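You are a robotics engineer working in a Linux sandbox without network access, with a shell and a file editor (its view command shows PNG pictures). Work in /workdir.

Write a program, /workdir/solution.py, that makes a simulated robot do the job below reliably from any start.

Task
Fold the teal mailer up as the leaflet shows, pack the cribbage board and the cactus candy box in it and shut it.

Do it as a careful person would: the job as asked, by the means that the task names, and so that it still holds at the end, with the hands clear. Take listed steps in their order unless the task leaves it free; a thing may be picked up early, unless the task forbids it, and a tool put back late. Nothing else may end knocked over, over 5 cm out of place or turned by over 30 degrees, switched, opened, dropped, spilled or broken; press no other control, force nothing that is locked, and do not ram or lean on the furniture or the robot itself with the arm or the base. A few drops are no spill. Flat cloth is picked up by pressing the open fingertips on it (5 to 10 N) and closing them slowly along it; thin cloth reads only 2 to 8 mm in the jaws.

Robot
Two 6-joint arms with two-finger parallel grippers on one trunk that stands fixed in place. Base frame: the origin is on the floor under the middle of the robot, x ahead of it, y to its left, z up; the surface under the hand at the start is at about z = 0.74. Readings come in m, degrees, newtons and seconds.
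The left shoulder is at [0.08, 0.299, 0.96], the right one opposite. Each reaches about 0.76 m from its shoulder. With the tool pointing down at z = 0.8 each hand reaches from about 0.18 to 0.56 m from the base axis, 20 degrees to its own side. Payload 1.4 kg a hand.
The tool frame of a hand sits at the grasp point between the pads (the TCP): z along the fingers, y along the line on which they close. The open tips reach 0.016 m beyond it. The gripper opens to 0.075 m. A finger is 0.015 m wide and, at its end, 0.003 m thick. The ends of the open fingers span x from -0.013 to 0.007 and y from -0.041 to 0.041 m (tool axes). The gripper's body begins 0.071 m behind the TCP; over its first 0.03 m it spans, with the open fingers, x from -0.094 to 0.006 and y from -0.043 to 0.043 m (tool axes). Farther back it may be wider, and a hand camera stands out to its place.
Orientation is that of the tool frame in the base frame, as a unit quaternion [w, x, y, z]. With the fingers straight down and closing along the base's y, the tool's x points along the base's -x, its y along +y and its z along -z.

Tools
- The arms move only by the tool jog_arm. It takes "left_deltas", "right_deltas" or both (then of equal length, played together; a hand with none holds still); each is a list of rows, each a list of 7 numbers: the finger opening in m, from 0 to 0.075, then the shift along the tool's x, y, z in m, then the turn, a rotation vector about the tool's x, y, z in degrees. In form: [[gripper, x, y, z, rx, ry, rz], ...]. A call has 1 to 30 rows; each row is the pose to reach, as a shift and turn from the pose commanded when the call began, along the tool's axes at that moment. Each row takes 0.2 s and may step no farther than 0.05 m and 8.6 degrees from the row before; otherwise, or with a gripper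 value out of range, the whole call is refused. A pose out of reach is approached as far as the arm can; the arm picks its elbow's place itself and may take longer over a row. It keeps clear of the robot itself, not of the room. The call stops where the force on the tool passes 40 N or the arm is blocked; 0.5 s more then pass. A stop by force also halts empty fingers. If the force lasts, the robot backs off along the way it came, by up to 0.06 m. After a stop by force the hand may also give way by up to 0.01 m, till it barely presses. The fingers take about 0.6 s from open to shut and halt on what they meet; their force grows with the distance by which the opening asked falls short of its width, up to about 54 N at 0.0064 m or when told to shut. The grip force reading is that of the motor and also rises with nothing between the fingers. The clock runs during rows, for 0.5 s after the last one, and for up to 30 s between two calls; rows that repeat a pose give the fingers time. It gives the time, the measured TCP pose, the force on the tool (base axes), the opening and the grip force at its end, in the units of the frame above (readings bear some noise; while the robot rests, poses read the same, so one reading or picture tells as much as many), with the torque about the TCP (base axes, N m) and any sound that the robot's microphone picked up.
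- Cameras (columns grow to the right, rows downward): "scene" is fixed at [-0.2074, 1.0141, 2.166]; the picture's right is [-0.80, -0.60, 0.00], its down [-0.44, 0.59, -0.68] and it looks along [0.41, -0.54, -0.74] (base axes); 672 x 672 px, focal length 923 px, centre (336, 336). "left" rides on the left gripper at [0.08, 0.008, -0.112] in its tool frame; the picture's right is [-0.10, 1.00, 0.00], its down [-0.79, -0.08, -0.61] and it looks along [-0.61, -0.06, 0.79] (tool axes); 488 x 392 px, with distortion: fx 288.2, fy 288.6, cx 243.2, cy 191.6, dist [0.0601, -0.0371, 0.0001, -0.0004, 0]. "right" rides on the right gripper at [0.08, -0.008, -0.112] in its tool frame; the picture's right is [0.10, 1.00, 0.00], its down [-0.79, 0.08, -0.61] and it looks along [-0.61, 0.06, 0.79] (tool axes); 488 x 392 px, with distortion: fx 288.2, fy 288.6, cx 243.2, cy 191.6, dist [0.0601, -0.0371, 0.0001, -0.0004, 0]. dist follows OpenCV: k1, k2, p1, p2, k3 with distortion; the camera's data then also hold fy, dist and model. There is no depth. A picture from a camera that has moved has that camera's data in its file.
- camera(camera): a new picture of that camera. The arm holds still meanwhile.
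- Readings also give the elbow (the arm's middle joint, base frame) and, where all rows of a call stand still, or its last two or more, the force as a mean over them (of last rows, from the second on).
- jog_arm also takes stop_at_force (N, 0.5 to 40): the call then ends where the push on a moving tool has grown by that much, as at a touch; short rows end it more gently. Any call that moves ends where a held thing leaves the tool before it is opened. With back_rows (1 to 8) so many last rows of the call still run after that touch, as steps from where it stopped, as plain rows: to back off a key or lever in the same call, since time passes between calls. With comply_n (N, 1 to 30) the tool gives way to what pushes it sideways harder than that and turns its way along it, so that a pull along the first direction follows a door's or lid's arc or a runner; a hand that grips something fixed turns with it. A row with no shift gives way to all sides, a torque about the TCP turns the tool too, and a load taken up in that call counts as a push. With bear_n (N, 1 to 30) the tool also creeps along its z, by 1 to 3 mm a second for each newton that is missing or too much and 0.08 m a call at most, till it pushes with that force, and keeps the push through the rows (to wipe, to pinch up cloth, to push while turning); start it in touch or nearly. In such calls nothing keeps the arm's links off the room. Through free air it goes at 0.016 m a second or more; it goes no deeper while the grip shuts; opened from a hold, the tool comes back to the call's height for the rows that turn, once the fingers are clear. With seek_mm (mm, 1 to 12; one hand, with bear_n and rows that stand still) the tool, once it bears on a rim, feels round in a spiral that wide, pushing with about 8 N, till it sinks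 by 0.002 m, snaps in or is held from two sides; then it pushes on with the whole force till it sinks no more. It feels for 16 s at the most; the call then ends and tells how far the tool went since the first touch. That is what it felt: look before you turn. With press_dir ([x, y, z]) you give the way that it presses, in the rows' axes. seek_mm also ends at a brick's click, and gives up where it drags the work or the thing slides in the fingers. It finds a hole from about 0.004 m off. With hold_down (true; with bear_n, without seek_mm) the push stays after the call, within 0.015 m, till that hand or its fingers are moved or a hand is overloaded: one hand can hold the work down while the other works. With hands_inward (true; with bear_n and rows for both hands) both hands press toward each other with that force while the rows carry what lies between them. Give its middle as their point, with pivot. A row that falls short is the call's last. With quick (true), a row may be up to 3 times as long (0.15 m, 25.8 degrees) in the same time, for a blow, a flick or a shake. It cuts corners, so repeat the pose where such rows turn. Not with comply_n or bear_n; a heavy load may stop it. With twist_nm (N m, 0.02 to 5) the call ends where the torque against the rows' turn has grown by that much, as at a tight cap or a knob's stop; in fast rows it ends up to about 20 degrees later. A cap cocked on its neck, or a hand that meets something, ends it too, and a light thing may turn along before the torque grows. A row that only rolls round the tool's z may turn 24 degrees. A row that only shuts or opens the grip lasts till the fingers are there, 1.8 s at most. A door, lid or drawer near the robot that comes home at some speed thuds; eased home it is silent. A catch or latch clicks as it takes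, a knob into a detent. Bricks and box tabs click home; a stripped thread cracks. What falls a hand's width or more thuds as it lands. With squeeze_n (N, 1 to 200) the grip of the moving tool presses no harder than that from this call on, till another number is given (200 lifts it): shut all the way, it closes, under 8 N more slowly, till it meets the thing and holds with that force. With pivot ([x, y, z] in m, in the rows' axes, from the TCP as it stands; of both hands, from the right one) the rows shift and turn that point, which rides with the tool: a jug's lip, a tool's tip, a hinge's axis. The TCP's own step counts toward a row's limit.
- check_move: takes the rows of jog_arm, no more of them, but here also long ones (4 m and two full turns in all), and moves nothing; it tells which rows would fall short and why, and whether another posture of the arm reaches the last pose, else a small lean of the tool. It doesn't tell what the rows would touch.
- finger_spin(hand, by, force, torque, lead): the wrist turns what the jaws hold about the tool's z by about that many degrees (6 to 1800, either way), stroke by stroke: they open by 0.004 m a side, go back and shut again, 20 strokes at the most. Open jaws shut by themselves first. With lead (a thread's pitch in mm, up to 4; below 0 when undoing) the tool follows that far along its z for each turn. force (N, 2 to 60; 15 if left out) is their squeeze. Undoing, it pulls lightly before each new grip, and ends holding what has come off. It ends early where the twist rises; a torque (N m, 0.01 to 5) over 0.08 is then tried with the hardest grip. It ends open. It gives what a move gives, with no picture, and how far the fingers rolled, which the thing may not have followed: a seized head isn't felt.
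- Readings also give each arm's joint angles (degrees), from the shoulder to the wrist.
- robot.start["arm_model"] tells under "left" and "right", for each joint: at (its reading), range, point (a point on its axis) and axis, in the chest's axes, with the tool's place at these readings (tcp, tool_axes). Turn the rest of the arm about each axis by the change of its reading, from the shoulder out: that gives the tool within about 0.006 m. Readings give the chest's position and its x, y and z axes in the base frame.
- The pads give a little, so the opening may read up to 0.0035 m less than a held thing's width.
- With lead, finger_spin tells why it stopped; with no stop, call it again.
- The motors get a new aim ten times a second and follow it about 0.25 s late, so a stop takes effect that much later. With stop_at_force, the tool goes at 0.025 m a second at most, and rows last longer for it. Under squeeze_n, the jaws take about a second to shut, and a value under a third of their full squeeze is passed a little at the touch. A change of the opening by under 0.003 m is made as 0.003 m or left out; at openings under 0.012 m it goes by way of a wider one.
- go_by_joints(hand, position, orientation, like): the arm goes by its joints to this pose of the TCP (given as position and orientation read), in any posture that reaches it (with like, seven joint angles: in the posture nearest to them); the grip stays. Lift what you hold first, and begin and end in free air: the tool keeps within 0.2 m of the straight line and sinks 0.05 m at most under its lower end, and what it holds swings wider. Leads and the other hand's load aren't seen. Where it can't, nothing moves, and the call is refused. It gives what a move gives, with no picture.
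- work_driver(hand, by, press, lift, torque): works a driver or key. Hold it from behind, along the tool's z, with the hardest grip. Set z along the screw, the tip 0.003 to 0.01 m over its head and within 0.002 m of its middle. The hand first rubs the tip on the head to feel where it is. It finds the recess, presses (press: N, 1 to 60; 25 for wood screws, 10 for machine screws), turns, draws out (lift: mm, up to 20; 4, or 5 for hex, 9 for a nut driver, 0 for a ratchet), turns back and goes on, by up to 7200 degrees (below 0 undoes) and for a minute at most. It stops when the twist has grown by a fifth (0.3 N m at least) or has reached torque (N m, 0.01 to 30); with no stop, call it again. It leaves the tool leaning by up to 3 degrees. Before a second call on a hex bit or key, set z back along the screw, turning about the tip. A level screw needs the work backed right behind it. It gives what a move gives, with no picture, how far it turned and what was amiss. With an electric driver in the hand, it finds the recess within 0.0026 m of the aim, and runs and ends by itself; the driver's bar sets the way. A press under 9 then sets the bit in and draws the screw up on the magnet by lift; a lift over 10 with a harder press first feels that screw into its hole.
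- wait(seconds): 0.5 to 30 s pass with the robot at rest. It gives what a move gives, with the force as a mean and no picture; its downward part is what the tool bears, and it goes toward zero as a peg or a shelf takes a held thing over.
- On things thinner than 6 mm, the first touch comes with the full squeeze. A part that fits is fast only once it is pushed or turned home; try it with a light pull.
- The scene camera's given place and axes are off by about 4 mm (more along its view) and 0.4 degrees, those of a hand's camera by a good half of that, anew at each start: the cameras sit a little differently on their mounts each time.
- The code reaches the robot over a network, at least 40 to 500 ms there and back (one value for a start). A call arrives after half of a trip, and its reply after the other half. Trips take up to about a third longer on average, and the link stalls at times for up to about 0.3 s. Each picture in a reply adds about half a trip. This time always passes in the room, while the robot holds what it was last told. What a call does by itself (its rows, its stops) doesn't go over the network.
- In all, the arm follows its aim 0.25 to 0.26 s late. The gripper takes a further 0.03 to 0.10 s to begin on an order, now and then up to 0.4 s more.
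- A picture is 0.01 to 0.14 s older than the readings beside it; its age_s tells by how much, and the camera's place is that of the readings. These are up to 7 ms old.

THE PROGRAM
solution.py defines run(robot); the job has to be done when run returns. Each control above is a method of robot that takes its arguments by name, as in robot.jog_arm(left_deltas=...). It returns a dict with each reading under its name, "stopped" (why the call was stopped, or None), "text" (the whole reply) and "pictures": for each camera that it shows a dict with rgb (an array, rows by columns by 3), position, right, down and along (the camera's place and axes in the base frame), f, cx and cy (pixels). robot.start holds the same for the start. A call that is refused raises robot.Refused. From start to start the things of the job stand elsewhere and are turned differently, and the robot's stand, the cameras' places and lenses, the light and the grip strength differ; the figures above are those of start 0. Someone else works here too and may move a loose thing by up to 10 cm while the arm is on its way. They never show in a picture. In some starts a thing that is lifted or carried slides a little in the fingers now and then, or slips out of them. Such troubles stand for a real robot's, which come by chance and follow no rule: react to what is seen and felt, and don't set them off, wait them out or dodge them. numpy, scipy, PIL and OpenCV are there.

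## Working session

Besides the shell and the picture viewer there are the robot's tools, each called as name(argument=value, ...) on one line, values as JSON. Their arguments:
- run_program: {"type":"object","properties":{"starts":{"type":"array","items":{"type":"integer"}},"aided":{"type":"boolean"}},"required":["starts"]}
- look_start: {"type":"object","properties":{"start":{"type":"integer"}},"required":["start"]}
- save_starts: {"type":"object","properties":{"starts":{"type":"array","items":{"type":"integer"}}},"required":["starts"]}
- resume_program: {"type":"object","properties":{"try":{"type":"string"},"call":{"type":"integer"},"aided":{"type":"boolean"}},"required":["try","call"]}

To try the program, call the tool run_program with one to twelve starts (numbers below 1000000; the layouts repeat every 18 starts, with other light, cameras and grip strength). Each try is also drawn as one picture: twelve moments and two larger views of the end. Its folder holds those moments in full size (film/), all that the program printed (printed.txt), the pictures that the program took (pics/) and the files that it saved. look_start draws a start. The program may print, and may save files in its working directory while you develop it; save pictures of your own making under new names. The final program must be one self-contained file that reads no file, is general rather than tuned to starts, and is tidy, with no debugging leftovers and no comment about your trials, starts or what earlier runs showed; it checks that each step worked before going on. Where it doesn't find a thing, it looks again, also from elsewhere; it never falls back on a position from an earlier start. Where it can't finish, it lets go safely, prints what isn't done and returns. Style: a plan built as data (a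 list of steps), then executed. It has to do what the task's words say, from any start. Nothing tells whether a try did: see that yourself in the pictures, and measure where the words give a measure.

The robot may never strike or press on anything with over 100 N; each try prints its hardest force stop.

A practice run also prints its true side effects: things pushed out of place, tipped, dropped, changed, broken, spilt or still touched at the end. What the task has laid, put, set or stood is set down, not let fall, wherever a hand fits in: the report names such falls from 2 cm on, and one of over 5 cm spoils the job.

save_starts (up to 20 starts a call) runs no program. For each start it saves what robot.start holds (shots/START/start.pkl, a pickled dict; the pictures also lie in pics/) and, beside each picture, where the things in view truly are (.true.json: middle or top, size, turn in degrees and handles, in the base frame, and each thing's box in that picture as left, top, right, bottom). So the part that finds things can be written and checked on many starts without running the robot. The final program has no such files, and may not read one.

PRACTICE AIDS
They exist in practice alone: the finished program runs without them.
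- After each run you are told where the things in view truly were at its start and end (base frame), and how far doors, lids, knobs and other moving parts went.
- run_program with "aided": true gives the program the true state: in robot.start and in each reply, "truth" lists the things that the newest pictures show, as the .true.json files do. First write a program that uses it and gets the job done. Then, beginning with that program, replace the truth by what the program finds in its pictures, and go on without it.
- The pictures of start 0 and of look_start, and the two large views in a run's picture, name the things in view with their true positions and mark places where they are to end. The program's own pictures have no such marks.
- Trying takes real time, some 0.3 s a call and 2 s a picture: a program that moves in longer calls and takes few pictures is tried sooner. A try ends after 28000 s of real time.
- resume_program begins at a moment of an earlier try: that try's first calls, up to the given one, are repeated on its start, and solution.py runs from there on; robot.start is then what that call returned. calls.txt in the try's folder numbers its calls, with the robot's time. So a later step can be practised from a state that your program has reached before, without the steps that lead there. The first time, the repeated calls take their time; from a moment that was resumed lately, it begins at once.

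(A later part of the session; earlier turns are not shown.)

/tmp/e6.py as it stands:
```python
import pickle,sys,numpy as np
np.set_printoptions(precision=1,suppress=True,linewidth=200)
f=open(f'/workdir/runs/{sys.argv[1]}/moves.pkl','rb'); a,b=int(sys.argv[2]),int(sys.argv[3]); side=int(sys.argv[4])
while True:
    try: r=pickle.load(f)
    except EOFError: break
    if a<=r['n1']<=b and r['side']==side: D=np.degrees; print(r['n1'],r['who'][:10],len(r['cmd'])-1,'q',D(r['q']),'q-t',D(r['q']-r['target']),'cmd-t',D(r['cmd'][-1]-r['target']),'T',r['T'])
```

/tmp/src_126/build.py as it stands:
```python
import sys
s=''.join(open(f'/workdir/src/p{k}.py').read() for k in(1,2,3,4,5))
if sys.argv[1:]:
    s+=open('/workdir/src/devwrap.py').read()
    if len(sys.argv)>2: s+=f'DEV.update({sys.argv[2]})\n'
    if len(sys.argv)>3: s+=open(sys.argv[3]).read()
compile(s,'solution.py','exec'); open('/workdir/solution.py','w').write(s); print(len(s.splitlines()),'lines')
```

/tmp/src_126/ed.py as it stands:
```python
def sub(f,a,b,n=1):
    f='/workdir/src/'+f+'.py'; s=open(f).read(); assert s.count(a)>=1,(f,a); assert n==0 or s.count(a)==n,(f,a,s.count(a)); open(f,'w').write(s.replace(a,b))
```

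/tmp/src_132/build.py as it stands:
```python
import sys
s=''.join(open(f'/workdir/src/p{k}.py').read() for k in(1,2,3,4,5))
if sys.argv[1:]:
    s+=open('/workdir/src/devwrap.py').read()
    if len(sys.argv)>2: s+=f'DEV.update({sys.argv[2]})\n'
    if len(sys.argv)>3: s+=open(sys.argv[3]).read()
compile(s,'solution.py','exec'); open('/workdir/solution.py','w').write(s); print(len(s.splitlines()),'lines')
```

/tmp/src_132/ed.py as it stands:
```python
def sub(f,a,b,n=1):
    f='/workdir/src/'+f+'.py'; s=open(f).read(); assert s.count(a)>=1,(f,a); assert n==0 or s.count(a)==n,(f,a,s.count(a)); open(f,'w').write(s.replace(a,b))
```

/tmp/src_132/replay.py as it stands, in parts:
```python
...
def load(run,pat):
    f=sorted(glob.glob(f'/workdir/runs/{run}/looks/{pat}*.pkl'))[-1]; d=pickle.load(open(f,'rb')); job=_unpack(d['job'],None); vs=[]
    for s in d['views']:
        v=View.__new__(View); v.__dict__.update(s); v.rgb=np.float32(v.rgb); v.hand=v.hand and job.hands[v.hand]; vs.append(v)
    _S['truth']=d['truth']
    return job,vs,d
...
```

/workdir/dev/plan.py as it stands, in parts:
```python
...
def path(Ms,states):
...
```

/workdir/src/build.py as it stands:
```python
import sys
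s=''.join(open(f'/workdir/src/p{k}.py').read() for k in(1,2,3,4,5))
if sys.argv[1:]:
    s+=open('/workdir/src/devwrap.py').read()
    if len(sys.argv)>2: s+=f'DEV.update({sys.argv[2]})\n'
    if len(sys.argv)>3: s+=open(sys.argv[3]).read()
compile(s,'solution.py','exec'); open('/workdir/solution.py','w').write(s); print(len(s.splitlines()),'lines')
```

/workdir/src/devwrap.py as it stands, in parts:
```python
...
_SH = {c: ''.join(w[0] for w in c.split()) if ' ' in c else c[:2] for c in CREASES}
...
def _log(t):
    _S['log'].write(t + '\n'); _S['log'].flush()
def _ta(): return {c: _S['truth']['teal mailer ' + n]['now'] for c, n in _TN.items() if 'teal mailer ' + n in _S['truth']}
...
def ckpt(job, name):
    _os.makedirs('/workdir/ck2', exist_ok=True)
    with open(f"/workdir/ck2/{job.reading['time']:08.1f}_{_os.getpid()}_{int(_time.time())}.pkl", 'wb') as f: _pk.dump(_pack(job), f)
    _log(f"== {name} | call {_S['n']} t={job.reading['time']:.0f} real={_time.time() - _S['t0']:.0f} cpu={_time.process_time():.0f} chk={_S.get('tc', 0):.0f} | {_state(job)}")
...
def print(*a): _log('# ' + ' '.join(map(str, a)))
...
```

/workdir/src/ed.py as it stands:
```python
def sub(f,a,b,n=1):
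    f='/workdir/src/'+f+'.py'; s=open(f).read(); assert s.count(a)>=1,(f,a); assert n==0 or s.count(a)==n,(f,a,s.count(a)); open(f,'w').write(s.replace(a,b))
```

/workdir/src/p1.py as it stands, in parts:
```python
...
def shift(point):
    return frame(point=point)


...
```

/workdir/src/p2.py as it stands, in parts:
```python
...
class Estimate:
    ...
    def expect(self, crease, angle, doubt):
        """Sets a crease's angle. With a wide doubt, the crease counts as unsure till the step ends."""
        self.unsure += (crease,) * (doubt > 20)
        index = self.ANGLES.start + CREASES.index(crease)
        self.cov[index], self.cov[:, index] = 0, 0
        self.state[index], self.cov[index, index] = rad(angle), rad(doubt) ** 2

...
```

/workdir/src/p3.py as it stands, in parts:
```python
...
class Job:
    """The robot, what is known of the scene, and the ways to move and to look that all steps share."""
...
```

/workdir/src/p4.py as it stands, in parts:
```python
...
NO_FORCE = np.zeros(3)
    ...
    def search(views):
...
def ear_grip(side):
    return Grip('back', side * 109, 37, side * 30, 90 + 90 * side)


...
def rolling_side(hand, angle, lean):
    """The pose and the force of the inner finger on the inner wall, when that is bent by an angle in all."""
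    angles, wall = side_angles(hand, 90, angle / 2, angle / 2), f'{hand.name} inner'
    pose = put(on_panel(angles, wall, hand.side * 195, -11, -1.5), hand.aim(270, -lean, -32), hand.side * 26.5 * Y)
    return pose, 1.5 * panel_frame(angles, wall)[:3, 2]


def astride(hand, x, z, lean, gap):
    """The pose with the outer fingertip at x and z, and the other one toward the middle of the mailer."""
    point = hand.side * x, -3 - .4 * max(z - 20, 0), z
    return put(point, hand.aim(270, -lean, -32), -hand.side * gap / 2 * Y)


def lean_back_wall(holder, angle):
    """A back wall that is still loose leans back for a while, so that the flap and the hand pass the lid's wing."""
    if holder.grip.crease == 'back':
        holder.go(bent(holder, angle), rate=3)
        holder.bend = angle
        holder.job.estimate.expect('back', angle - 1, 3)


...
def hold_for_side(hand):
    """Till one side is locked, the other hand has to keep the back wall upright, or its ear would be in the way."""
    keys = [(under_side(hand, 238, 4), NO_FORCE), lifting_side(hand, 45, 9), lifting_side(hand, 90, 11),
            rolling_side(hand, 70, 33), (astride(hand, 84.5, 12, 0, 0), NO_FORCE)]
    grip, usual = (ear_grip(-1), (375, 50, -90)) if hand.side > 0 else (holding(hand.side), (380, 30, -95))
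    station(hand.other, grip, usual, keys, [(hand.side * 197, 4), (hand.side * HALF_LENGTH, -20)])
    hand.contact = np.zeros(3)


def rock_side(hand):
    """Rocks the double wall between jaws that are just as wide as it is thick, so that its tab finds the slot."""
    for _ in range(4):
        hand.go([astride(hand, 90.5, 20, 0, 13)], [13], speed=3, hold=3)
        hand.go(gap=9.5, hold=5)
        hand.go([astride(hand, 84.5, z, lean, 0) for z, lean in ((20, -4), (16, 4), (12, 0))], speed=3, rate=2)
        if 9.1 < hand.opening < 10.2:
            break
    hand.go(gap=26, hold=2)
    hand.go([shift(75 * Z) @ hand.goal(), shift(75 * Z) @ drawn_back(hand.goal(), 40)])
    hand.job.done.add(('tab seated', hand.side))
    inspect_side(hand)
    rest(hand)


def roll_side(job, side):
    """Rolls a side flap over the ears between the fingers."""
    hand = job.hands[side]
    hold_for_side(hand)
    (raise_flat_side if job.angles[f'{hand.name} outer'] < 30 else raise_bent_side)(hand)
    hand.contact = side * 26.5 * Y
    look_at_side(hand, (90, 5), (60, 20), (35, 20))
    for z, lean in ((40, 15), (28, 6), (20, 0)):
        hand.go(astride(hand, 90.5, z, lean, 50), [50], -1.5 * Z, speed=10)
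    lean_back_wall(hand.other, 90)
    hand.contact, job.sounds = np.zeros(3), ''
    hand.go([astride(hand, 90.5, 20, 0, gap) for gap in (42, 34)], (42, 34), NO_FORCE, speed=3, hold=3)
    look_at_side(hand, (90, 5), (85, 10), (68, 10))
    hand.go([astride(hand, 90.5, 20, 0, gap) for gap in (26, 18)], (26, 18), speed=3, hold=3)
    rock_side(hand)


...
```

```bash
cd /workdir && ./sm 135; W=170 ./lg 135_start100 538 640; grep CHECK runs/135_start100/log.txt | cut -c1-300
```

```text
135_start100 t=886 real=335 cpu=83 rRsw430 [!482 the arm would meet the robot's body] +501 +559 b585 +604 b630 +649 b675 +694 pRt737 E756
538 LOOK r 34/63 r[1 -3 -2] box[368 46 -89] err[2 3 0] fr=79(82) ba=86 lbe=-3 rfe=98(93) rbe=97(92) rt=85 ri=68(73) rw=3
  ! {'stopped': 'stopped in row 5 (right hand): the held thing left the tool; the commanded pose is now the measured one', 'stopped in row 5 (right hand)': 'the held thin
542 roll_side |r[84 -7 17] e[3 -4 -3] F[0 0 0] g17.1/4 rt=73 ri=99
  ! {'stopped': 'stopped in row 2 (right hand): the held thing left the tool; the commanded pose is now the measured one', 'stopped in row 2 (right hand)': 'the held thin
546 rock_side |r[86 -6 17] e[2 -3 -3] F[0 0 0] g13.0/1 M[368 43 -89 0] rt=70 ri=107
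548 rock_side |r[87 -6 17] e[3 -3 -3] F[0 0 -1] g9.1/7 ri=111
550 rock_side |r[87 -4 15] e[2 -1 3] F[2 -2 2] g9.3/7 rt=72 ri=108
552 rock_side |r[83 -1 15] e[-2 2 3] F[0 -1 1] g26.2/0 M[371 42 -87 0] rt=68 ri=98
554 rock_side |r[81 -22 122] e[-4 2 1] F[0 1 0] g26.2/0 M[366 45 -90 0] ro=53 rt=48 ri=64
557 LOOK rls 298/343 l[3 -1 1] r[3 4 0] box[366 50 -90] err[0 5 0] fr=81 ba=87 li=2 lfe=-3 lbe=-2 lw=2 rfe=96(88) rbe=97(92) ro=52 rt=51(48) ri=62
  inspect ro90>86 rt75>70 ri105>105 263/372 | ro52>52 rt50>51 ri62>62 298/343 | ro20>20 rt3>3 ri3>3 246/461
559 rest |r[360 -74 190] e[-1 2 0] F[0 0 -1] g26.2/0 
== roll the right side wall over | call 559 t=665 real=129 cpu=35 chk=22 | box[366 50 -90] err[0 5 0] fr=81 ba=87 li=2 lfe=-3 lbe=-2 lw=2 rfe=96(88) rbe=97(92) ro=52 rt=5
  place [373 48 -92] usual (375, 50, -90) strain 0.00
561 carry |l[-38 53 -1] e[-1 -6 -1] F[-2 -1 1] g2.2/51 
563 carry |l[-34 60 -2] e[-1 -6 -2] F[0 -2 2] g2.2/51 M[373 42 -92 0] 
564 LOOK l 49/52 l[-1 -1 0] box[374 46 -92] err[1 4 0] fr=81 ba=90 li=2(-0) lbe=-2 rfe=96(88) rbe=97(92) ro=52 rt=50 ri=62
566 station |l[-41 51 -3] e[-2 -6 -4] F[-1 -2 6] g2.2/51 
568 lean_back_wall |l[-41 51 -3] e[-2 -7 -3] F[-1 -1 5] g2.2/51 ba=82
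570 raise_bent_side |r[140 -47 104] e[-1 2 3] F[0 1 0] g65.3/0 
571 LOOK r 174/200 r[2 2 1] box[373 46 -92] err[0 4 1] fr=81 ba=81 li=2 lbe=-2 rfe=91(88) rbe=97(92) ro=52 rt=52(48) ri=60(64) rw=2
573 raise_bent_side |r[69 -15 55] e[5 1 -3] F[4 -1 0] g65.3/0 ro=82
574 LOOK r 100/138 r[0 2 0] box[371 46 -93] err[-1 4 0] fr=81 ba=81 lbe=-2 rbe=97(89) ro=82 rt=58(48) ri=54(63) rw=2
576 roll_side |r[43 -18 50] e[2 -3 -3] F[1 0 0] g49.6/0 M[369 44 -95 0] lbe=0 ri=76
578 roll_side |r[41 -11 30] e[2 -3 -3] F[1 0 1] g49.6/0 ro=86 rt=56 ri=82
580 roll_side |r[42 -7 16] e[3 -4 -4] F[2 0 0] g49.6/1 M[372 42 -93 0] rt=60
582 lean_back_wall |l[-42 54 -3] e[-2 -6 -4] F[-1 1 7] g2.2/51 ba=88
584 roll_side |r[76 -5 17] e[3 -2 -3] F[-1 0 0] g33.1/1 rt=64 ri=94
585 LOOK r BAD 25/60 r[0 0 0] box[371 46 -93] err[-1 3 0] fr=81 ba=89 lbe=-2 rbe=97(89) rt=85(64) ri=68(94) rw=2
587 LOOK rls 185/257 l[-1 3 1] r[0 6 0] box[373 48 -93] err[1 5 0] fr=81 ba=87 li=3(-0) fl=-2 lbe=-2 rbe=97(89) ro=88 rt=85(64) ri=68(94) rw=3
589 roll_side |r[86 -6 17] e[4 -3 -3] F[0 0 -1] g16.8/2 rt=71 ri=102
591 rock_side |r[87 -5 18] e[3 -2 -2] F[0 1 -1] g13.1/1 rt=68 ri=108
593 rock_side |r[88 -5 18] e[4 -2 -2] F[0 -1 -1] g9.1/5 ri=111
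595 rock_side |r[88 -3 16] e[4 0 4] F[3 -1 1] g9.3/6 M[375 42 -92 0] lbe=-2 rt=72 ri=108
597 rock_side |r[81 -1 16] e[-3 2 4] F[1 -1 -1] g26.6/1 rt=68 ri=96
599 rock_side |r[79 -23 122] e[-5 1 1] F[1 0 -1] g26.2/0 M[370 45 -95 1] lbe=0 ro=53 rt=48 ri=65
602 LOOK rls 276/340 l[0 -1 0] r[2 5 -2] box[370 50 -95] err[0 5 0] fr=82 ba=86(88) li=4(-0) lw=2 rfe=94(88) rbe=97(89) ro=52 rt=49 ri=65 rw=3
  inspect ro90>89 rt75>70 ri105>105 253/370 | ro52>52 rt50>49 ri62>65 276/340 | ro20>20 rt3>3 ri3>3 223/459
604 rest |r[366 -48 191] e[0 3 1] F[-1 0 -1] g26.2/0 
== roll the right side wall over | call 604 t=714 real=176 cpu=47 chk=31 | box[370 50 -95] err[0 5 0] fr=82 ba=86(89) li=4(-0) lw=2 rfe=94(88) rbe=97(89) ro=52 rt=49 ri=6
  place [374 49 -92] usual (375, 50, -90) strain 0.00
606 carry |l[-39 54 -1] e[-1 -5 -3] F[0 0 2] g2.2/51 
608 carry |l[-40 56 -1] e[-1 -4 -3] F[-1 1 2] g2.2/51 
609 LOOK l 49/50 l[-2 -1 0] box[370 50 -95] err[-1 6 0] fr=82 ba=90 li=4(-0) lbe=-0(3) lw=2 rfe=94(88) rbe=97(89) ro=52 rt=49 ri=65 rw=3
611 station |l[-43 57 -3] e[-3 -4 -5] F[0 1 7] g2.2/51 
613 lean_back_wall |l[-42 56 -4] e[-2 -5 -4] F[1 -1 5] g2.2/51 ba=82 lbe=3
615 raise_bent_side |r[140 -48 104] e[-1 1 3] F[0 1 0] g65.3/0 
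616 LOOK r 181/210 r[1 -1 0] box[371 50 -94] err[0 6 1] fr=81 ba=80(82) li=3(-0) lbe=0(3) lw=2 rfe=92(88) rbe=99(89) ro=52 rt=49 ri=64 rw=3
618 raise_bent_side |r[68 -14 55] e[4 2 -3] F[2 -1 0] g65.4/0 ro=86
619 LOOK r 103/157 r[0 1 1] box[370 49 -95] err[-1 5 0] fr=81 ba=80 li=3(-0) lbe=2 rfe=92(90) rbe=99(89) ro=86 rt=51 ri=35(65) rw=3
621 roll_side |r[43 -17 49] e[3 -3 -4] F[2 -1 0] g49.8/1 rt=52 ri=75
623 roll_side |r[41 -11 30] e[2 -4 -3] F[1 -2 0] g49.8/0 rt=56 ri=81
625 roll_side |r[42 -6 16] e[3 -3 -4] F[2 0 0] g49.9/1 
627 lean_back_wall |l[-43 58 -3] e[-3 -4 -5] F[-1 1 6] g2.2/51 ba=88
629 roll_side |r[77 -5 17] e[4 -2 -3] F[-1 0 -1] g33.1/1 rt=63 ri=94
630 LOOK r BAD 24/60 r[0 0 0] box[370 49 -95] err[-2 4 0] fr=81 ba=89 li=3(-0) lbe=2 rfe=92(90) rbe=99(89) rt=85(63) ri=68(94) rw=3
632 LOOK rls 190/255 l[1 5 0] r[0 6 0] box[372 50 -94] err[0 5 1] fr=81 ba=87 li=3(-0) fl=-2 lbe=2 rfe=92(90) rbe=99(89) rt=85(63) ri=68(94) rw=3
634 roll_side |r[85 -6 17] e[3 -3 -3] F[0 0 -1] g17.4/1 M[373 45 -94 1] rt=70 ri=102
636 rock_side |r[87 -5 18] e[3 -2 -2] F[0 1 -1] g11.4/2 ri=109
638 rock_side |r[88 -5 18] e[4 -2 -2] F[2 0 -1] g9.3/3 
640 rock_side |r[88 -3 16] e[3 0 4] F[3 -1 2] g9.4/3 
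    CHECK1 {'stopped': 'None', 'text': 'every row is in reach', 'every row is in reach': '', 'truth': "[{'name': 'teal mailer', 'centre': [0.379, -0.025, 0.741], 'size': [0.176, 0.103", 'pictures': '{}'}
    CHECK right hand would fall short: row 3, 4 (row 3: the arm would meet the robot's body; short by 0.009 m and 3.0 degrees; no clear posture reaches the last pose from here; it does with the tool turned by [-13.0, 4.0, -7.0] degrees about the base axes)
```

```bash
cd /workdir && cat > /tmp/s4.py <<'EOF'
import glob,re,sys,pickle,os
import numpy as np
for d in sorted(glob.glob('/workdir/runs/1[1-9][0-9]_*')):
    if int(d.split('/')[-1][:3])<int(sys.argv[1]): continue
    try: L=open(d+'/log.txt').read().splitlines()
    except: continue
    I=[k for k,l in enumerate(L) if l.startswith('== roll the '+sys.argv[2])]
    o=[]
    for i in I:
        j=next((k for k in range(i+1,len(L)) if L[k].startswith('==')),None)
        if j is None: continue
        S=L[i:j]; rk=[k for k,l in enumerate(S) if ' rock_side' in l]
        if not rk: continue
        n0=int(S[rk[0]].split()[0]); c0=int(re.search(r'call (\d+)',L[i]).group(1))
        fs=[f for f in sorted(glob.glob(d+'/looks/*.pkl')) if c0<int(os.path.basename(f).split('_')[0])<n0]
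        if not fs: continue
        t=pickle.load(open(fs[-1],'rb'))['truth']
        if 'teal mailer back wall' not in t: continue
        s=sys.argv[2]; a=lambda n:t['teal mailer '+n]['now']
        click=any('click' in l for l in S)
        gaps=[re.search(r' g([\d.]+)',S[k]).group(1) for k in rk][:-2]
        o.append(f"ba{a('back wall'):.1f} fr{a('front wall'):.0f} n{len(gaps)//3} {'click' if click else L[j][3:8]}")
    if o: print(d.split('/')[-1],' | '.join(o))
EOF
python3 /tmp/s4.py 115 right
```

```text
115_start18 ba88.9 fr84 n0 roll  | ba88.6 fr83 n0 press
115_start19 ba89.5 fr84 n0 fold  | ba88.9 fr83 n0 press | ba88.5 fr83 n0 press
115_start20 ba89.0 fr84 n0 press | ba90.7 fr83 n0 press
115_start21 ba89.0 fr83 n0 roll  | ba88.7 fr83 n0 press
115_start23 ba89.5 fr84 n0 press
115_start27 ba88.8 fr83 n0 roll  | ba88.5 fr82 n0 press
115_start29 ba89.2 fr84 n0 roll  | ba89.6 fr83 n0 press
115_start30 ba88.2 fr84 n0 press | ba89.3 fr82 n0 press
116_start22 ba89.2 fr84 n1 click
116_start24 ba89.5 fr84 n1 press
116_start25 ba89.1 fr84 n1 click
116_start26 ba89.1 fr83 n1 press
116_start28 ba89.4 fr83 n1 press
116_start31 ba88.7 fr84 n1 press
116_start37 ba89.3 fr84 n1 press
123_start32 ba89.5 fr84 n1 press
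123_start33 ba88.9 fr84 n1 press
123_start34 ba89.0 fr84 n1 click
123_start35 ba89.7 fr84 n1 press
123_start36 ba89.3 fr83 n1 press
123_start41 ba89.5 fr84 n1 press
123_start45 ba89.0 fr84 n2 click
123_start47 ba89.3 fr83 n1 press
125_start54 ba88.8 fr84 n1 press
125_start55 ba89.3 fr84 n1 press
125_start56 ba89.1 fr84 n1 press
125_start57 ba88.9 fr83 n1 press
125_start58 ba89.0 fr84 n1 click
125_start59 ba89.6 fr84 n1 press
125_start60 ba88.9 fr84 n1 press
125_start61 ba89.3 fr83 n1 press
125_start62 ba88.9 fr84 n1 press
125_start63 ba88.5 fr84 n1 click
125_start64 ba89.3 fr84 n1 press
125_start65 ba89.4 fr84 n1 press
127_start100 ba87.7 fr83 n4 roll  | ba87.7 fr82 n1 press
127_start104 ba89.6 fr83 n1 click
132_start100 ba88.9 fr83 n0 work 
132_start104 ba88.7 fr83 n4 press | ba90.8 fr81 n4 roll  | ba88.4 fr78 n4 roll  | ba89.1 fr79 n4 roll  | ba90.4 fr90 n4 roll 
132_start59 ba89.6 fr84 n3 click
132_start62 ba90.0 fr84 n1 press
132_start64 ba89.6 fr83 n1 press
133_start104 ba89.8 fr84 n1 press
134_start104 ba90.0 fr84 n1 press
135_start100 ba87.0 fr82 n1 roll  | ba88.2 fr82 n1 roll  | ba88.3 fr82 n1 roll  | ba89.2 fr82 n1 roll  | ba89.5 fr82 n1 press
```

```bash
cd /workdir && cat > /tmp/ed4.py <<'EOF'
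exec(open('/workdir/src/ed.py').read())
sub('p4',"((20, -4), (16, 4), (12, 0))","((20, -4), (14, 4), (6, 0))")
sub('p4',"lean_back_wall(hand.other, 90)","lean_back_wall(hand.other, 92)")
sub('p4',"holder.job.estimate.expect('back', angle - 1, 3)","holder.job.estimate.expect('back', angle - 2, 3)")
sub('p4',"""            rolling_side(hand, 70, 33), (astride(hand, 84.5, 12, 0, 0), NO_FORCE)]
    grip, usual = (ear_grip(-1), (375, 50, -90))""","""            rolling_side(hand, 70, 33), (astride(hand, 84.5, 12, 0, 0), NO_FORCE),
            (shift(-25 * Y) @ astride(hand, 90.5, 40, 15, 50), NO_FORCE)]
    grip, usual = (ear_grip(-1), (380, 50, -88))""")
EOF
python3 /tmp/ed4.py && python3 src/build.py dev "halt=3, stop='left back ear'"
```

```text
2525 lines
```

resume_program(try="135_start100", call=559, aided=true)

```text
start 100: the program ran to its end; ended at 797 s after 115 calls; force stops 0; side effects: prize box left back ear is still touched; picture: runs/136_start100/film.png
truly, at the start (base frame, m): teal mailer middle [0.47, 0.033, 0.741], turned 47.0 degrees; cribbage board middle [0.316, 0.357, 0.748], turned -155.0 degrees; teal mailer inside top [0.467, 0.036, 0.743], turned 47.0 degrees; cactus candy box middle [0.323, -0.207, 0.749], turned 82.0 degrees; teal mailer left inner wall middle [0.342, -0.105, 0.741], turned to -0.0 degrees (shut 90.0, open 0.0); teal mailer left wall top middle [0.365, -0.081, 0.741], turned to -0.0 degrees (shut 90.0, open 0.0); teal mailer left outer wall middle [0.388, -0.055, 0.741], turned to -0.0 degrees (shut 90.0, open 0.0); teal mailer left back ear middle [0.337, 0.01, 0.741], turned to 0.0 degrees (shut 90.0, open 0.0); teal mailer left front ear middle [0.457, -0.101, 0.741], turned to -0.0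 degrees (shut 90.0, open 0.0); teal mailer left lid wing middle [0.281, 0.071, 0.741], turned to 0.0 degrees (shut 90.0, open 0.0); teal mailer back wall middle [0.408, 0.09, 0.741], turned to -0.0 degrees (shut 90.0, open 0.0); teal mailer front wall middle [0.53, -0.023, 0.741], turned to 0.0 degrees (shut 90.0, open 0.0); teal mailer lid middle [0.349, 0.145, 0.741], turned to -0.0 degrees (shut 90.0, open 0.0); mailer leaflet middle [0.579, -0.329, 0.873], turned -84.0 degrees; teal mailer tuck flap middle [0.292, 0.197, 0.741], turned to -0.0 degrees (shut 90.0, open 0.0); teal mailer right back ear middle [0.483, 0.168, 0.741], turned to 0.0 degrees (shut 90.0, open 0.0)
truly, at the end (base frame, m): teal mailer middle [0.413, 0.049, 0.742], turned -101.0 degrees; cribbage board middle [0.334, 0.405, 0.748], turned 180.0 degrees; teal mailer inside top [0.417, 0.049, 0.743], turned -101.0 degrees; cactus candy box middle [0.303, -0.411, 0.749], turned -1.0 degrees; teal mailer left back ear middle [0.483, 0.146, 0.772], turned to 1.3 degrees (shut 90.0, open 0.0); teal mailer left lid wing middle [0.48, 0.139, 0.854], turned to 0.9 degrees (shut 90.0, open 0.0); teal mailer left outer wall middle [0.435, 0.167, 0.742], turned to 0.5 degrees (shut 90.0, open 0.0); teal mailer left wall top middle [0.442, 0.202, 0.742], turned to 0.9 degrees (shut 90.0, open 0.0); teal mailer left inner wall middle [0.448, 0.235, 0.743], turned to 0.5 degrees (shut 90.0, open 0.0); teal mailer left front ear middle [0.381, 0.165, 0.772], turned to -0.8 degrees (shut 90.0, open 0.0); teal mailer back wall middle [0.463, 0.04, 0.773], turned to 91.2 degrees (shut 90.0, open 0.0); teal mailer lid middle [0.462, 0.04, 0.854], turned to -0.1 degrees (shut 90.0, open 0.0); teal mailer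 front wall middle [0.362, 0.059, 0.773], turned to 88.4 degrees (shut 90.0, open 0.0); teal mailer right wall top middle [0.398, -0.034, 0.804], turned to 92.2 degrees (shut 90.0, open 0.0); teal mailer right outer wall middle [0.397, -0.038, 0.773], turned to 89.6 degrees (shut 90.0, open 0.0); teal mailer right lid wing middle [0.443, -0.058, 0.854], turned to 0.7 degrees (shut 90.0, open 0.0)
truly, parts that move: teal mailer left inner wall turns from 90 (shut) to 0 (open) degrees: -0 at the start, -0 to 0.6 on the way, 0.5 at the end; teal mailer left wall top turns from 90 (shut) to 0 (open) degrees: -0 at the start, -0 to 1 on the way, 0.9 at the end; teal mailer left outer wall turns from 90 (shut) to 0 (open) degrees: -0 at the start, -0 to 2.8 on the way, 0.5 at the end; teal mailer left back ear turns from 90 (shut) to 0 (open) degrees: 0 at the start, -4.8 to 5.7 on the way, 1.3 at the end; teal mailer left front ear turns from 90 (shut) to 0 (open) degrees: -0 at the start, -1.1 to -0 on the way, -0.8 at the end; teal mailer left lid wing turns from 90 (shut) to 0 (open) degrees: 0 at the start, 0 to 1.1 on the way, 0.9 at the end; teal mailer back wall turns from 90 (shut) to 0 (open) degrees: -0 at the start, -0 to 91.2 on the way, 91.2 at the end; teal mailer front wall turns from 90 (shut) to 0 (open) degrees: 0 at the start, 0 to 89.7 on the way, 88.4 at the end
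stopped
box[414 53 -100] err[1 4 1] fr=88 ba=90 li=3(-0) rfe=90 rbe=90 ro=89 rt=88(92) ri=91(87)
```

```bash
cd /workdir && ./sm 136; W=170 ./lg 136_start100 559 640
```

```text
136_start100 t=797 real=124 cpu=27 rRsw559 b585 +604 b630 pRt649 <click658> fLbe674
561 carry |l[-39 53 -1] e[-1 -6 -2] F[0 -1 3] g2.2/51 M[366 45 -90 0] fr=82 ba=88 rfe=88 ro=53 rt=48 ri=64
563 carry |l[-30 103 -1] e[0 -7 -1] F[0 -2 3] g2.2/51 M[412 44 -99 0] 
564 LOOK l 43/52 l[-4 0 -1] box[413 48 -99] err[1 4 0] fr=81 ba=90 li=2 lfe=-3 lbe=-2 lw=2 rfe=96(88) rbe=97(89) ro=52 rt=51(48) ri=62
566 station |l[-42 51 -4] e[0 -7 -4] F[0 -2 6] g2.2/51 
568 lean_back_wall |l[-42 51 -3] e[0 -7 -3] F[0 -2 6] g2.2/51 ba=82
570 raise_bent_side |r[140 -48 105] e[-2 1 4] F[0 0 0] g65.3/0 
571 LOOK r 176/201 r[3 1 0] box[412 49 -99] err[0 5 0] fr=81 ba=81 lfe=-3 lbe=-2 rfe=91(88) rbe=100(89) ro=52 rt=53(48) ri=60(64) rw=2
573 raise_bent_side |r[69 -15 54] e[6 1 -3] F[2 0 1] g65.3/1 ro=82
574 LOOK r 100/138 r[0 1 0] box[411 49 -99] err[-1 5 0] fr=81 ba=81 lfe=-3 lbe=-2 rbe=100(89) ro=82 rt=61(48) ri=50(64) rw=2
576 roll_side |r[43 -18 50] e[3 -3 -3] F[2 0 0] g49.6/0 ri=76
578 roll_side |r[41 -11 30] e[2 -4 -3] F[1 -1 1] g49.6/1 ro=86 rt=57 ri=81
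580 roll_side |r[43 -7 16] e[4 -4 -4] F[2 -1 0] g49.6/0 rt=60
582 lean_back_wall |l[-44 54 -3] e[-3 -5 -4] F[0 1 6] g2.2/50 ba=90
584 roll_side |r[76 -5 17] e[2 -2 -3] F[0 0 -1] g33.9/1 rt=64 ri=92
585 LOOK r BAD 21/58 r[0 0 0] box[411 49 -99] err[-1 3 1] fr=81 ba=90 lfe=-3 lbe=-2 rbe=100(89) rt=85(64) ri=68(92) rw=2
587 LOOK rls 165/231 l[0 1 1] r[0 4 0] box[413 51 -99] err[1 5 1] fr=81 ba=88 li=5(-0) fl=-3(0) lbe=-2 rbe=100(89) ro=88 rt=85(64) ri=68(92) rw=2
589 roll_side |r[85 -6 17] e[3 -3 -3] F[0 0 -1] g17.3/1 rt=71 ri=101
591 rock_side |r[87 -5 17] e[3 -2 -3] F[0 1 -1] g11.4/1 ri=109
593 rock_side |r[88 -5 18] e[3 -2 -2] F[1 -1 -2] g9.1/4 
595 rock_side |r[87 -2 15] e[3 1 9] F[3 -1 3] g9.4/5 M[416 45 -98 0] lbe=-3
597 rock_side |r[81 0 11] e[-3 3 5] F[1 -1 1] g26.4/0 ri=96
599 rock_side |r[80 -24 114] e[-4 0 -1] F[0 1 0] g26.4/0 M[413 48 -101 0] lbe=0 ro=53 rt=48 ri=65
602 LOOK rls 240/281 l[1 -2 0] r[2 4 -2] box[413 53 -101] err[0 5 0] fr=82 ba=88(90) li=4(-0) lw=2 rbe=100(89) ro=53 rt=48 ri=65
  inspect ro90>88 rt75>70 ri105>105 218/330 | ro52>53 rt50>48 ri62>65 240/281 | ro20>20 rt3>3 ri3>3 193/435
604 rest |r[378 -52 190] e[-2 2 0] F[1 1 0] g26.4/0 
== roll the right side wall over | call 604 t=716 real=48 cpu=11 chk=8 | box[413 53 -101] err[0 5 0] fr=82 ba=88(91) li=4(-0) lw=2 rbe=100(89) ro=53 rt=48 ri=65
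  place [412 52 -99] usual (380, 50, -88) strain 0.00
606 carry |l[-39 54 0] e[-2 -4 -2] F[0 0 0] g2.2/51 
608 carry |l[-39 55 -1] e[-2 -1 -2] F[0 -1 3] g2.2/50 
609 LOOK l 48/51 l[-1 -2 0] box[412 52 -101] err[-1 4 0] fr=82 ba=90 li=4(-0) lw=2 rbe=100(89) ro=53 rt=48 ri=65
611 station |l[-43 56 -3] e[-4 -2 -4] F[1 -2 6] g2.2/51 
613 lean_back_wall |l[-41 54 -3] e[-3 -3 -4] F[1 -1 6] g2.2/51 ba=83
615 raise_bent_side |r[138 -47 106] e[-2 2 5] F[-1 0 0] g65.4/0 
616 LOOK r 182/200 r[2 -1 1] box[412 53 -100] err[-1 5 1] fr=81 ba=80(83) li=3(-0) rfe=86 rbe=100(89) ro=52 rt=52(48) ri=62(65) rw=2
618 raise_bent_side |r[69 -14 54] e[5 2 -4] F[2 0 1] g65.4/0 ro=83
619 LOOK r 95/143 r[0 2 0] box[411 53 -101] err[-2 5 0] fr=81 ba=80(83) li=3(-0) rfe=86(89) rbe=100(89) ro=83 rt=52(48) ri=35(65) rw=2
621 roll_side |r[43 -18 49] e[3 -3 -4] F[1 -1 2] g48.2/0 M[410 51 -103 0] lbe=4 rt=51 ri=76
623 roll_side |r[40 -10 29] e[1 -3 -4] F[2 0 0] g51.2/0 ro=86 rt=56 ri=80
625 roll_side |r[42 -7 17] e[3 -4 -3] F[2 0 1] g48.3/1 rt=60 ri=83
627 lean_back_wall |l[-42 58 -3] e[-4 -1 -5] F[-1 1 5] g2.2/51 ba=91
629 roll_side |r[76 -5 17] e[3 -2 -3] F[0 1 -1] g32.3/1 ro=88 rt=63 ri=95
630 LOOK r BAD 21/57 r[0 0 0] box[411 53 -101] err[-1 3 1] fr=81 ba=90 li=3(-0) lbe=-1(2) rfe=86(89) rbe=100(89) rt=85(63) ri=68(95) rw=2
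632 LOOK rls 160/218 l[-6 -1 0] r[-2 11 0] box[412 54 -101] err[0 5 1] fr=81 ba=88(91) li=5(-0) lbe=-1(2) lw=2 rfe=86(89) rbe=100(89) rt=85(63) ri=68(95) rw=2
634 roll_side |r[84 -5 17] e[2 -2 -3] F[0 0 -1] g17.1/1 M[413 50 -101 0] rt=71 ri=102
636 rock_side |r[86 -4 17] e[2 -1 -2] F[0 -1 -2] g11.4/2 ri=109
638 rock_side |r[87 -4 18] e[3 -1 -2] F[0 1 -1] g9.1/4 
640 rock_side |r[87 -2 15] e[2 1 9] F[3 -2 5] g9.4/5 lbe=0
```

```bash
cd /workdir && W=170 ./lg 132_start100 276 302; W=170 ./lg 132_start100 342 368;  python3 /tmp/e6.py 132_start100 284 296 -1; cat > /tmp/s5.py <<'EOF'
import glob,pickle,os,sys
for run in sys.argv[1:]:
    o=[];last=None
    for f in sorted(glob.glob(f'/workdir/runs/{run}/looks/*.pkl'),key=lambda f:int(os.path.basename(f).split('_')[0])):
        d=pickle.load(open(f,'rb')); t=d['truth']
        a=t.get('teal mailer front wall',{}).get('now',0)
        if 70<a<87 : o.append(f"{d['job']['n']}/{d['job']['reading']['time']:.0f}s:{a:.1f}")
    print(run,' '.join(o))
EOF
python3 /tmp/s5.py 132_start100 132_start59 135_start100
```

```text
276 LOOK lr 274/305 l[0 -10 0] r[0 -8 0] box[402 126 -67] err[0 5 1] fr=59
  inspect fr58>59 274/305 | fr35>59 272/304
== make the front wall stay up | call 276 t=278 real=198 cpu=31 chk=26 | box[402 126 -67] err[0 5 1] fr=59
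  free strain 0.00
278 take_hold |l[-46 -95 73] e[-1 -1 0] F[1 -1 1] g29.4/0 
279 LOOK l 130/139 l[0 1 1] box[401 126 -67] err[-1 5 1] fr=59
281 take_hold |l[-44 -86 60] e[-2 0 0] F[0 -1 0] g29.4/0 
283 take_hold |l[-27 -61 19] e[3 0 1] F[0 -1 0] g29.4/0 
285 take_hold |l[-23 -59 20] e[7 2 2] F[1 0 0] g2.1/50 M[406 122 -67 1] 
  place [358 113 -66] usual (375, 60, -68) strain 0.00
287 carry |l[-25 -50 0] e[5 1 0] F[1 0 1] g2.1/50 
289 carry |l[-29 -90 1] e[4 8 1] F[-1 0 1] g2.1/51 M[365 113 -65 0] fr=88
290 LOOK l 81/93 l[1 -6 0] box[363 118 -65] err[-2 5 0] fr=90
292 overbend |l[-29 -51 6] e[-1 5 0] F[-1 0 3] g2.1/51 M[360 113 -67 2] fr=138 lfe=-4 rfe=-3
295 overbend |l[-24 -57 2] e[5 1 2] F[0 1 0] g2.1/50 fr=85
297 let_go |l[-26 -58 1] e[2 0 2] F[1 0 0] g30.1/0 
299 let_go |l[-45 -64 67] e[1 0 -1] F[0 0 0] g30.1/0 
301 LOOK lr 243/261 l[1 3 -1] r[3 9 0] box[359 117 -65] err[0 6 1] fr=82 rfe=-2
  inspect fr81>82 243/261 | fr60>81 244/330
== raise the back wall | call 301 t=319 real=229 cpu=36 chk=29 | box[359 117 -65] err[0 6 1] fr=82 rfe=-2
  free strain 0.00
342 rest |r[368 -240 190] e[-2 -1 0] F[0 1 0] g40.2/0 
== make the back wall stay up | call 342 t=380 real=270 cpu=43 chk=35 | box[360 106 -66] err[0 4 1] fr=81 ba=48 rfe=-3
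  free strain 0.00
344 take_hold |l[-142 113 70] e[-1 -1 -2] F[-1 -1 0] g30.1/0 
345 LOOK l 119/122 l[-2 3 -2] box[360 106 -66] err[0 4 1] fr=81 ba=48 rfe=-3
347 take_hold |l[-135 103 61] e[-1 -1 -1] F[0 1 0] g30.1/0 
349 take_hold |l[-110 71 32] e[-1 0 -1] F[0 1 -1] g30.1/0 
351 take_hold |l[-109 70 33] e[0 -1 0] F[0 0 1] g2.1/51 M[362 99 -63 0] ba=58
  place [359 34 -94] usual (380, 20, -90) strain 0.00
353 carry |l[-40 50 -1] e[0 -1 -1] F[0 1 1] g2.1/50 
355 carry |l[49 30 0] e[-5 -4 0] F[-1 -2 2] g2.1/51 M[346 34 -96 1] ba=88 lbe=3
356 LOOK l 53/59 l[1 7 1] box[349 36 -95] err[3 2 1] fr=81 ba=88 lbe=-0(3) rfe=-3
358 overbend |l[-39 57 12] e[1 0 4] F[-2 -1 8] g2.4/51 M[349 31 -96 4] ba=137 lbe=0 rbe=-3
361 overbend |l[-39 60 2] e[0 0 1] F[0 -2 1] g2.1/51 M[353 30 -95 1] ba=85
363 let_go |l[-40 61 1] e[0 1 1] F[-1 -1 0] g30.1/0 ba=80
365 let_go |l[-74 64 61] e[0 0 0] F[0 0 -1] g30.1/0 
367 LOOK lr 256/275 l[-1 -4 -2] r[-2 -10 0] box[353 34 -94] err[0 4 1] fr=81 ba=79 lbe=2 rfe=-3
  inspect ba81>79 256/275 | ba60>57 181/332
== fold the right back ear in | call 367 t=422 real=302 cpu=46 chk=37 | box[353 34 -94] err[0 4 1] fr=81 ba=79 lbe=2 rfe=-3
  free strain 0.00
285 take_hold: 4 q [ 49.5  21.8 141.1 -10.1 113.3 -25.9] q-t [-0.1  0.2 -0.7 -0.5 -0.1 -0.1] cmd-t [-0.2  0.7 -0.8 -0.5 -0.4 -0.3] T [0.06, -0.02, -0.02]
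287 carry:1597 1 q [ 49.5  21.9 141.3 -10.2 113.1 -26.1] q-t [-0.1  0.3 -0.5 -0.5 -0.4 -0.3] cmd-t [-0.3  0.9 -0.  -0.4 -1.3 -0.4] T [0.04, 0.01, -0.02]
289 carry:1598 9 q [ 38.1  19.8 131.4  13.4  84.2 -25.9] q-t [-0.3 -0.1 -0.  -1.4  0.9 -0.3] cmd-t [-0.2  0.9 -0.3  0.4 -0.4 -0.6] T [-0.05, -0.2, 0.07]
292 overbend:1 17 q [ 16.5  59.2  83.4  71.   46.6 -56. ] q-t [-0.1 -0.3 -0.5  0.   1.1  0.1] cmd-t [-0.2  1.1 -0.5 -0.9  0.2 -0.6] T [0.27, -0.15, -0.08]
295 overbend:1 18 q [ 41.5  18.3 133.9  10.9  88.1 -23.5] q-t [-0.  -0.3 -0.2 -0.3 -0.4  0.1] cmd-t [ 0.2 -0.7  0.4 -0.5  0.4  0.3] T [-0.17, -0.08, -0.02]
132_start100 301/319s:82.5 306/331s:82.5 340/369s:82.2 345/386s:82.2 356/397s:81.7 367/422s:81.7 372/434s:81.7 442/524s:82.6 447/534s:82.6 458/543s:82.4 463/548s:82.4 474/560s:82.4 479/567s:82.4 488/576s:83.3 507/591s:82.5 512/595s:82.4 533/616s:82.4 536/625s:82.4 547/634s:82.3 552/639s:82.3
132_start59 328/452s:82.7 333/466s:82.7 367/516s:82.5 372/535s:82.5 383/549s:81.9 394/578s:81.8 399/590s:81.8 469/709s:82.9 474/721s:82.9 485/734s:82.6 490/741s:82.6 501/757s:82.6 506/765s:82.5 515/776s:84.2
135_start100 442/526s:82.6 447/535s:82.6 460/546s:82.4 465/550s:82.4 476/562s:82.4 481/568s:82.2 501/588s:82.1 504/611s:82.1 517/621s:82.1 524/628s:82.1 527/632s:81.9 538/641s:82.1 557/657s:82.0 564/669s:82.0 571/675s:82.0 574/679s:82.0 585/689s:82.4 602/705s:82.3 609/718s:82.2 616/724s:82.2 619/728s:82.2 630/738s:82.4 647/756s:82.2 654/768s:82.1 661/774s:82.1 664/778s:82.1 675/788s:82.5 692/804s:82.2 699/818s:82.1 706/824s:82.1 709/828s:82.1 720/837s:82.5 735/851s:82.2 742/864s:82.1
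```

```bash
cd /workdir && cat > /tmp/h1.py <<'EOF'
_send1 = Job.send
def _send2(job, *plans):
    _send1(job, *plans)
    ta = _ta(); _log('        ' + ' '.join(f"{_SH[c]}={ta[c]:.1f}" for c in ('right outer', 'right top', 'right inner', 'front', 'back', 'right front ear', 'right back ear') if c in ta) + f" sum={ta['right top'] + ta['right inner']:.1f}")
Job.send = _send2
_rock0 = rock_side
def rock_side(hand):
    ckpt(hand.job, 'rock'); _rock0(hand); raise _Stop
EOF
python3 src/build.py dev "halt=3, stop='left back ear'" /tmp/h1.py
```

```text
2533 lines
```

resume_program(try="135_start100", call=559, aided=true)

```text
start 100: the program ran to its end; ended at 716 s after 45 calls; force stops 0; side effects: prize box left back ear is still touched; picture: runs/137_start100/film.png
truly, at the start (base frame, m): teal mailer middle [0.47, 0.033, 0.741], turned 47.0 degrees; cribbage board middle [0.316, 0.357, 0.748], turned -155.0 degrees; teal mailer inside top [0.467, 0.036, 0.743], turned 47.0 degrees; cactus candy box middle [0.323, -0.207, 0.749], turned 82.0 degrees; teal mailer left inner wall middle [0.342, -0.105, 0.741], turned to -0.0 degrees (shut 90.0, open 0.0); teal mailer left wall top middle [0.365, -0.081, 0.741], turned to -0.0 degrees (shut 90.0, open 0.0); teal mailer left outer wall middle [0.388, -0.055, 0.741], turned to -0.0 degrees (shut 90.0, open 0.0); teal mailer left back ear middle [0.337, 0.01, 0.741], turned to 0.0 degrees (shut 90.0, open 0.0); teal mailer left front ear middle [0.457, -0.101, 0.741], turned to -0.0 degrees (shut 90.0, open 0.0); teal mailer left lid wing middle [0.281, 0.071, 0.741], turned to 0.0 degrees (shut 90.0, open 0.0); teal mailer back wall middle [0.408, 0.09, 0.741], turned to -0.0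 degrees (shut 90.0, open 0.0); teal mailer front wall middle [0.53, -0.023, 0.741], turned to 0.0 degrees (shut 90.0, open 0.0); teal mailer lid middle [0.349, 0.145, 0.741], turned to -0.0 degrees (shut 90.0, open 0.0); mailer leaflet middle [0.579, -0.329, 0.873], turned -84.0 degrees; teal mailer tuck flap middle [0.292, 0.197, 0.741], turned to -0.0 degrees (shut 90.0, open 0.0); teal mailer right back ear middle [0.483, 0.168, 0.741], turned to 0.0 degrees (shut 90.0, open 0.0)
truly, at the end (base frame, m): teal mailer middle [0.416, 0.046, 0.742], turned -98.0 degrees; cribbage board middle [0.334, 0.405, 0.748], turned 180.0 degrees; teal mailer inside top [0.42, 0.045, 0.743], turned -98.0 degrees; cactus candy box middle [0.303, -0.411, 0.749], turned -1.0 degrees; teal mailer left back ear middle [0.483, 0.145, 0.772], turned to -2.6 degrees (shut 90.0, open 0.0); teal mailer left lid wing middle [0.48, 0.138, 0.854], turned to 1.0 degrees (shut 90.0, open 0.0); teal mailer left outer wall middle [0.433, 0.165, 0.742], turned to 0.6 degrees (shut 90.0, open 0.0); teal mailer left wall top middle [0.438, 0.199, 0.742], turned to 1.0 degrees (shut 90.0, open 0.0); teal mailer left inner wall middle [0.443, 0.233, 0.743], turned to 0.6 degrees (shut 90.0, open 0.0); teal mailer left front ear middle [0.376, 0.161, 0.771], turned to -0.9 degrees (shut 90.0, open 0.0); teal mailer back wall middle [0.466, 0.039, 0.773], turned to 90.7 degrees (shut 90.0, open 0.0); teal mailer lid middle [0.465, 0.039, 0.855], turned to -0.1 degrees (shut 90.0, open 0.0); teal mailer front wall middle [0.36, 0.054, 0.772], turned to 81.8 degrees (shut 90.0, open 0.0); teal mailer right wall top middle [0.403, -0.038, 0.806], turned to 72.2 degrees (shut 90.0, open 0.0); teal mailer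 right outer wall middle [0.403, -0.041, 0.773], turned to 89.8 degrees (shut 90.0, open 0.0); teal mailer right front ear middle [0.37, -0.033, 0.775], turned to 89.8 degrees (shut 90.0, open 0.0)
truly, parts that move: teal mailer left inner wall turns from 90 (shut) to 0 (open) degrees: -0 at the start, -0 to 0.6 on the way, 0.6 at the end; teal mailer left wall top turns from 90 (shut) to 0 (open) degrees: -0 at the start, -0 to 1 on the way, 1 at the end; teal mailer left outer wall turns from 90 (shut) to 0 (open) degrees: -0 at the start, -0 to 0.7 on the way, 0.6 at the end; teal mailer left back ear turns from 90 (shut) to 0 (open) degrees: 0 at the start, -2.7 to 0.4 on the way, -2.6 at the end; teal mailer left front ear turns from 90 (shut) to 0 (open) degrees: -0 at the start, -1 to -0 on the way, -0.9 at the end; teal mailer left lid wing turns from 90 (shut) to 0 (open) degrees: 0 at the start, 0 to 1 on the way, 1 at the end; teal mailer back wall turns from 90 (shut) to 0 (open) degrees: -0 at the start, -0 to 91.1 on the way, 90.7 at the end; teal mailer front wall turns from 90 (shut) to 0 (open) degrees: 0 at the start, 0 to 82 on the way, 81.8 at the end
stopped
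box[416 50 -98] err[-0 4 -0] fr=80 ba=88 li=4(-0) lbe=-4 lw=2 rfe=90 rbe=97(89) ro=90 rt=85(72) ri=106 rw=4(1)
```

```bash
cd /workdir && W=170 ./lg 137_start100 580 640
```

```text
580 _send2 |r[43 -7 15] e[4 -4 -5] F[1 -1 0] g48.6/1 rt=61
      ro=87.5 rt=60.6 ri=82.3 fr=82.0 ba=81.8 rfe=88.9 rbe=88.9 sum=142.9
582 _send2 |l[-44 55 -3] e[-2 -6 -4] F[0 0 6] g2.2/52 ba=90
      ro=87.4 rt=60.6 ri=82.4 fr=82.0 ba=90.3 rfe=88.9 rbe=88.9 sum=143.0
584 _send2 |r[76 -5 16] e[2 -2 -4] F[-1 0 -1] g35.0/0 rt=65 ri=91
      ro=88.4 rt=64.9 ri=91.4 fr=82.0 ba=90.3 rfe=89.1 rbe=88.9 sum=156.3
585 LOOK r BAD 19/58 r[0 0 0] box[410 49 -100] err[-1 3 0] fr=81 ba=90 lfe=-3 rbe=97(89) rt=85(65) ri=68(91) rw=2
587 LOOK rls 140/233 l[1 -1 0] r[1 3 0] box[413 52 -99] err[2 6 1] fr=85(82) ba=88 li=4(-0) lfe=-4(-1) rbe=97(89) rt=85(66) ri=68(92) rw=2
589 _send2 |r[86 -6 17] e[4 -3 -3] F[0 0 0] g17.4/1 M[413 46 -100 0] rt=72 ri=100
      ro=90.1 rt=71.8 ri=100.1 fr=81.9 ba=90.4 rfe=90.4 rbe=88.9 sum=171.9
== rock | call 589 t=697 real=30 cpu=7 chk=5 | box[413 52 -99] err[0 6 1] fr=85(82) ba=88 li=4(-0) lfe=-4(-1) rbe=97(89) rt=85(72) ri=68(100) rw=2
591 _send2 |r[88 -5 18] e[4 -2 -2] F[0 0 -1] g11.5/2 rt=69 ri=109
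      ro=90.4 rt=68.7 ri=108.9 fr=81.9 ba=91.1 rfe=90.6 rbe=88.9 sum=177.6
593 _send2 |r[89 -5 19] e[5 -2 -1] F[0 0 0] g9.3/2 
      ro=90.3 rt=68.8 ri=111.2 fr=81.9 ba=91.1 rfe=89.9 rbe=88.9 sum=180.0
595 _send2 |r[88 -3 15] e[4 0 9] F[4 -3 5] g9.4/4 M[416 46 -98 0] lbe=-3 rt=72
      ro=90.4 rt=72.3 ri=107.8 fr=81.8 ba=90.6 rfe=90.0 rbe=88.9 sum=180.1
597 _send2 |r[83 0 12] e[-2 3 6] F[1 -1 0] g26.6/0 
      ro=89.8 rt=72.1 ri=107.0 fr=81.8 ba=90.6 rfe=89.8 rbe=88.9 sum=179.1
599 _send2 |r[80 -25 113] e[-4 -1 -2] F[0 -1 0] g26.6/0 
      ro=89.8 rt=72.2 ri=106.9 fr=81.8 ba=90.7 rfe=89.8 rbe=88.9 sum=179.1
602 LOOK rls 316/359 l[1 -1 0] r[-2 -5 -1] box[416 50 -98] err[0 4 0] fr=80 ba=88 li=4(-0) lbe=-4 lw=2 rbe=97(89) rt=85(72) ri=106 rw=4(1)
  inspect ro90>90 rt75>85 ri105>106 316/359 | ro52>52 rt50>48 ri62>60 225/322 | ro20>20 rt3>3 ri3>3 232/450
604 _send2 |r[374 -71 190] e[-1 3 -1] F[-1 1 0] g26.6/0 
      ro=89.8 rt=72.2 ri=106.9 fr=81.8 ba=90.7 rfe=89.8 rbe=88.9 sum=179.1
```

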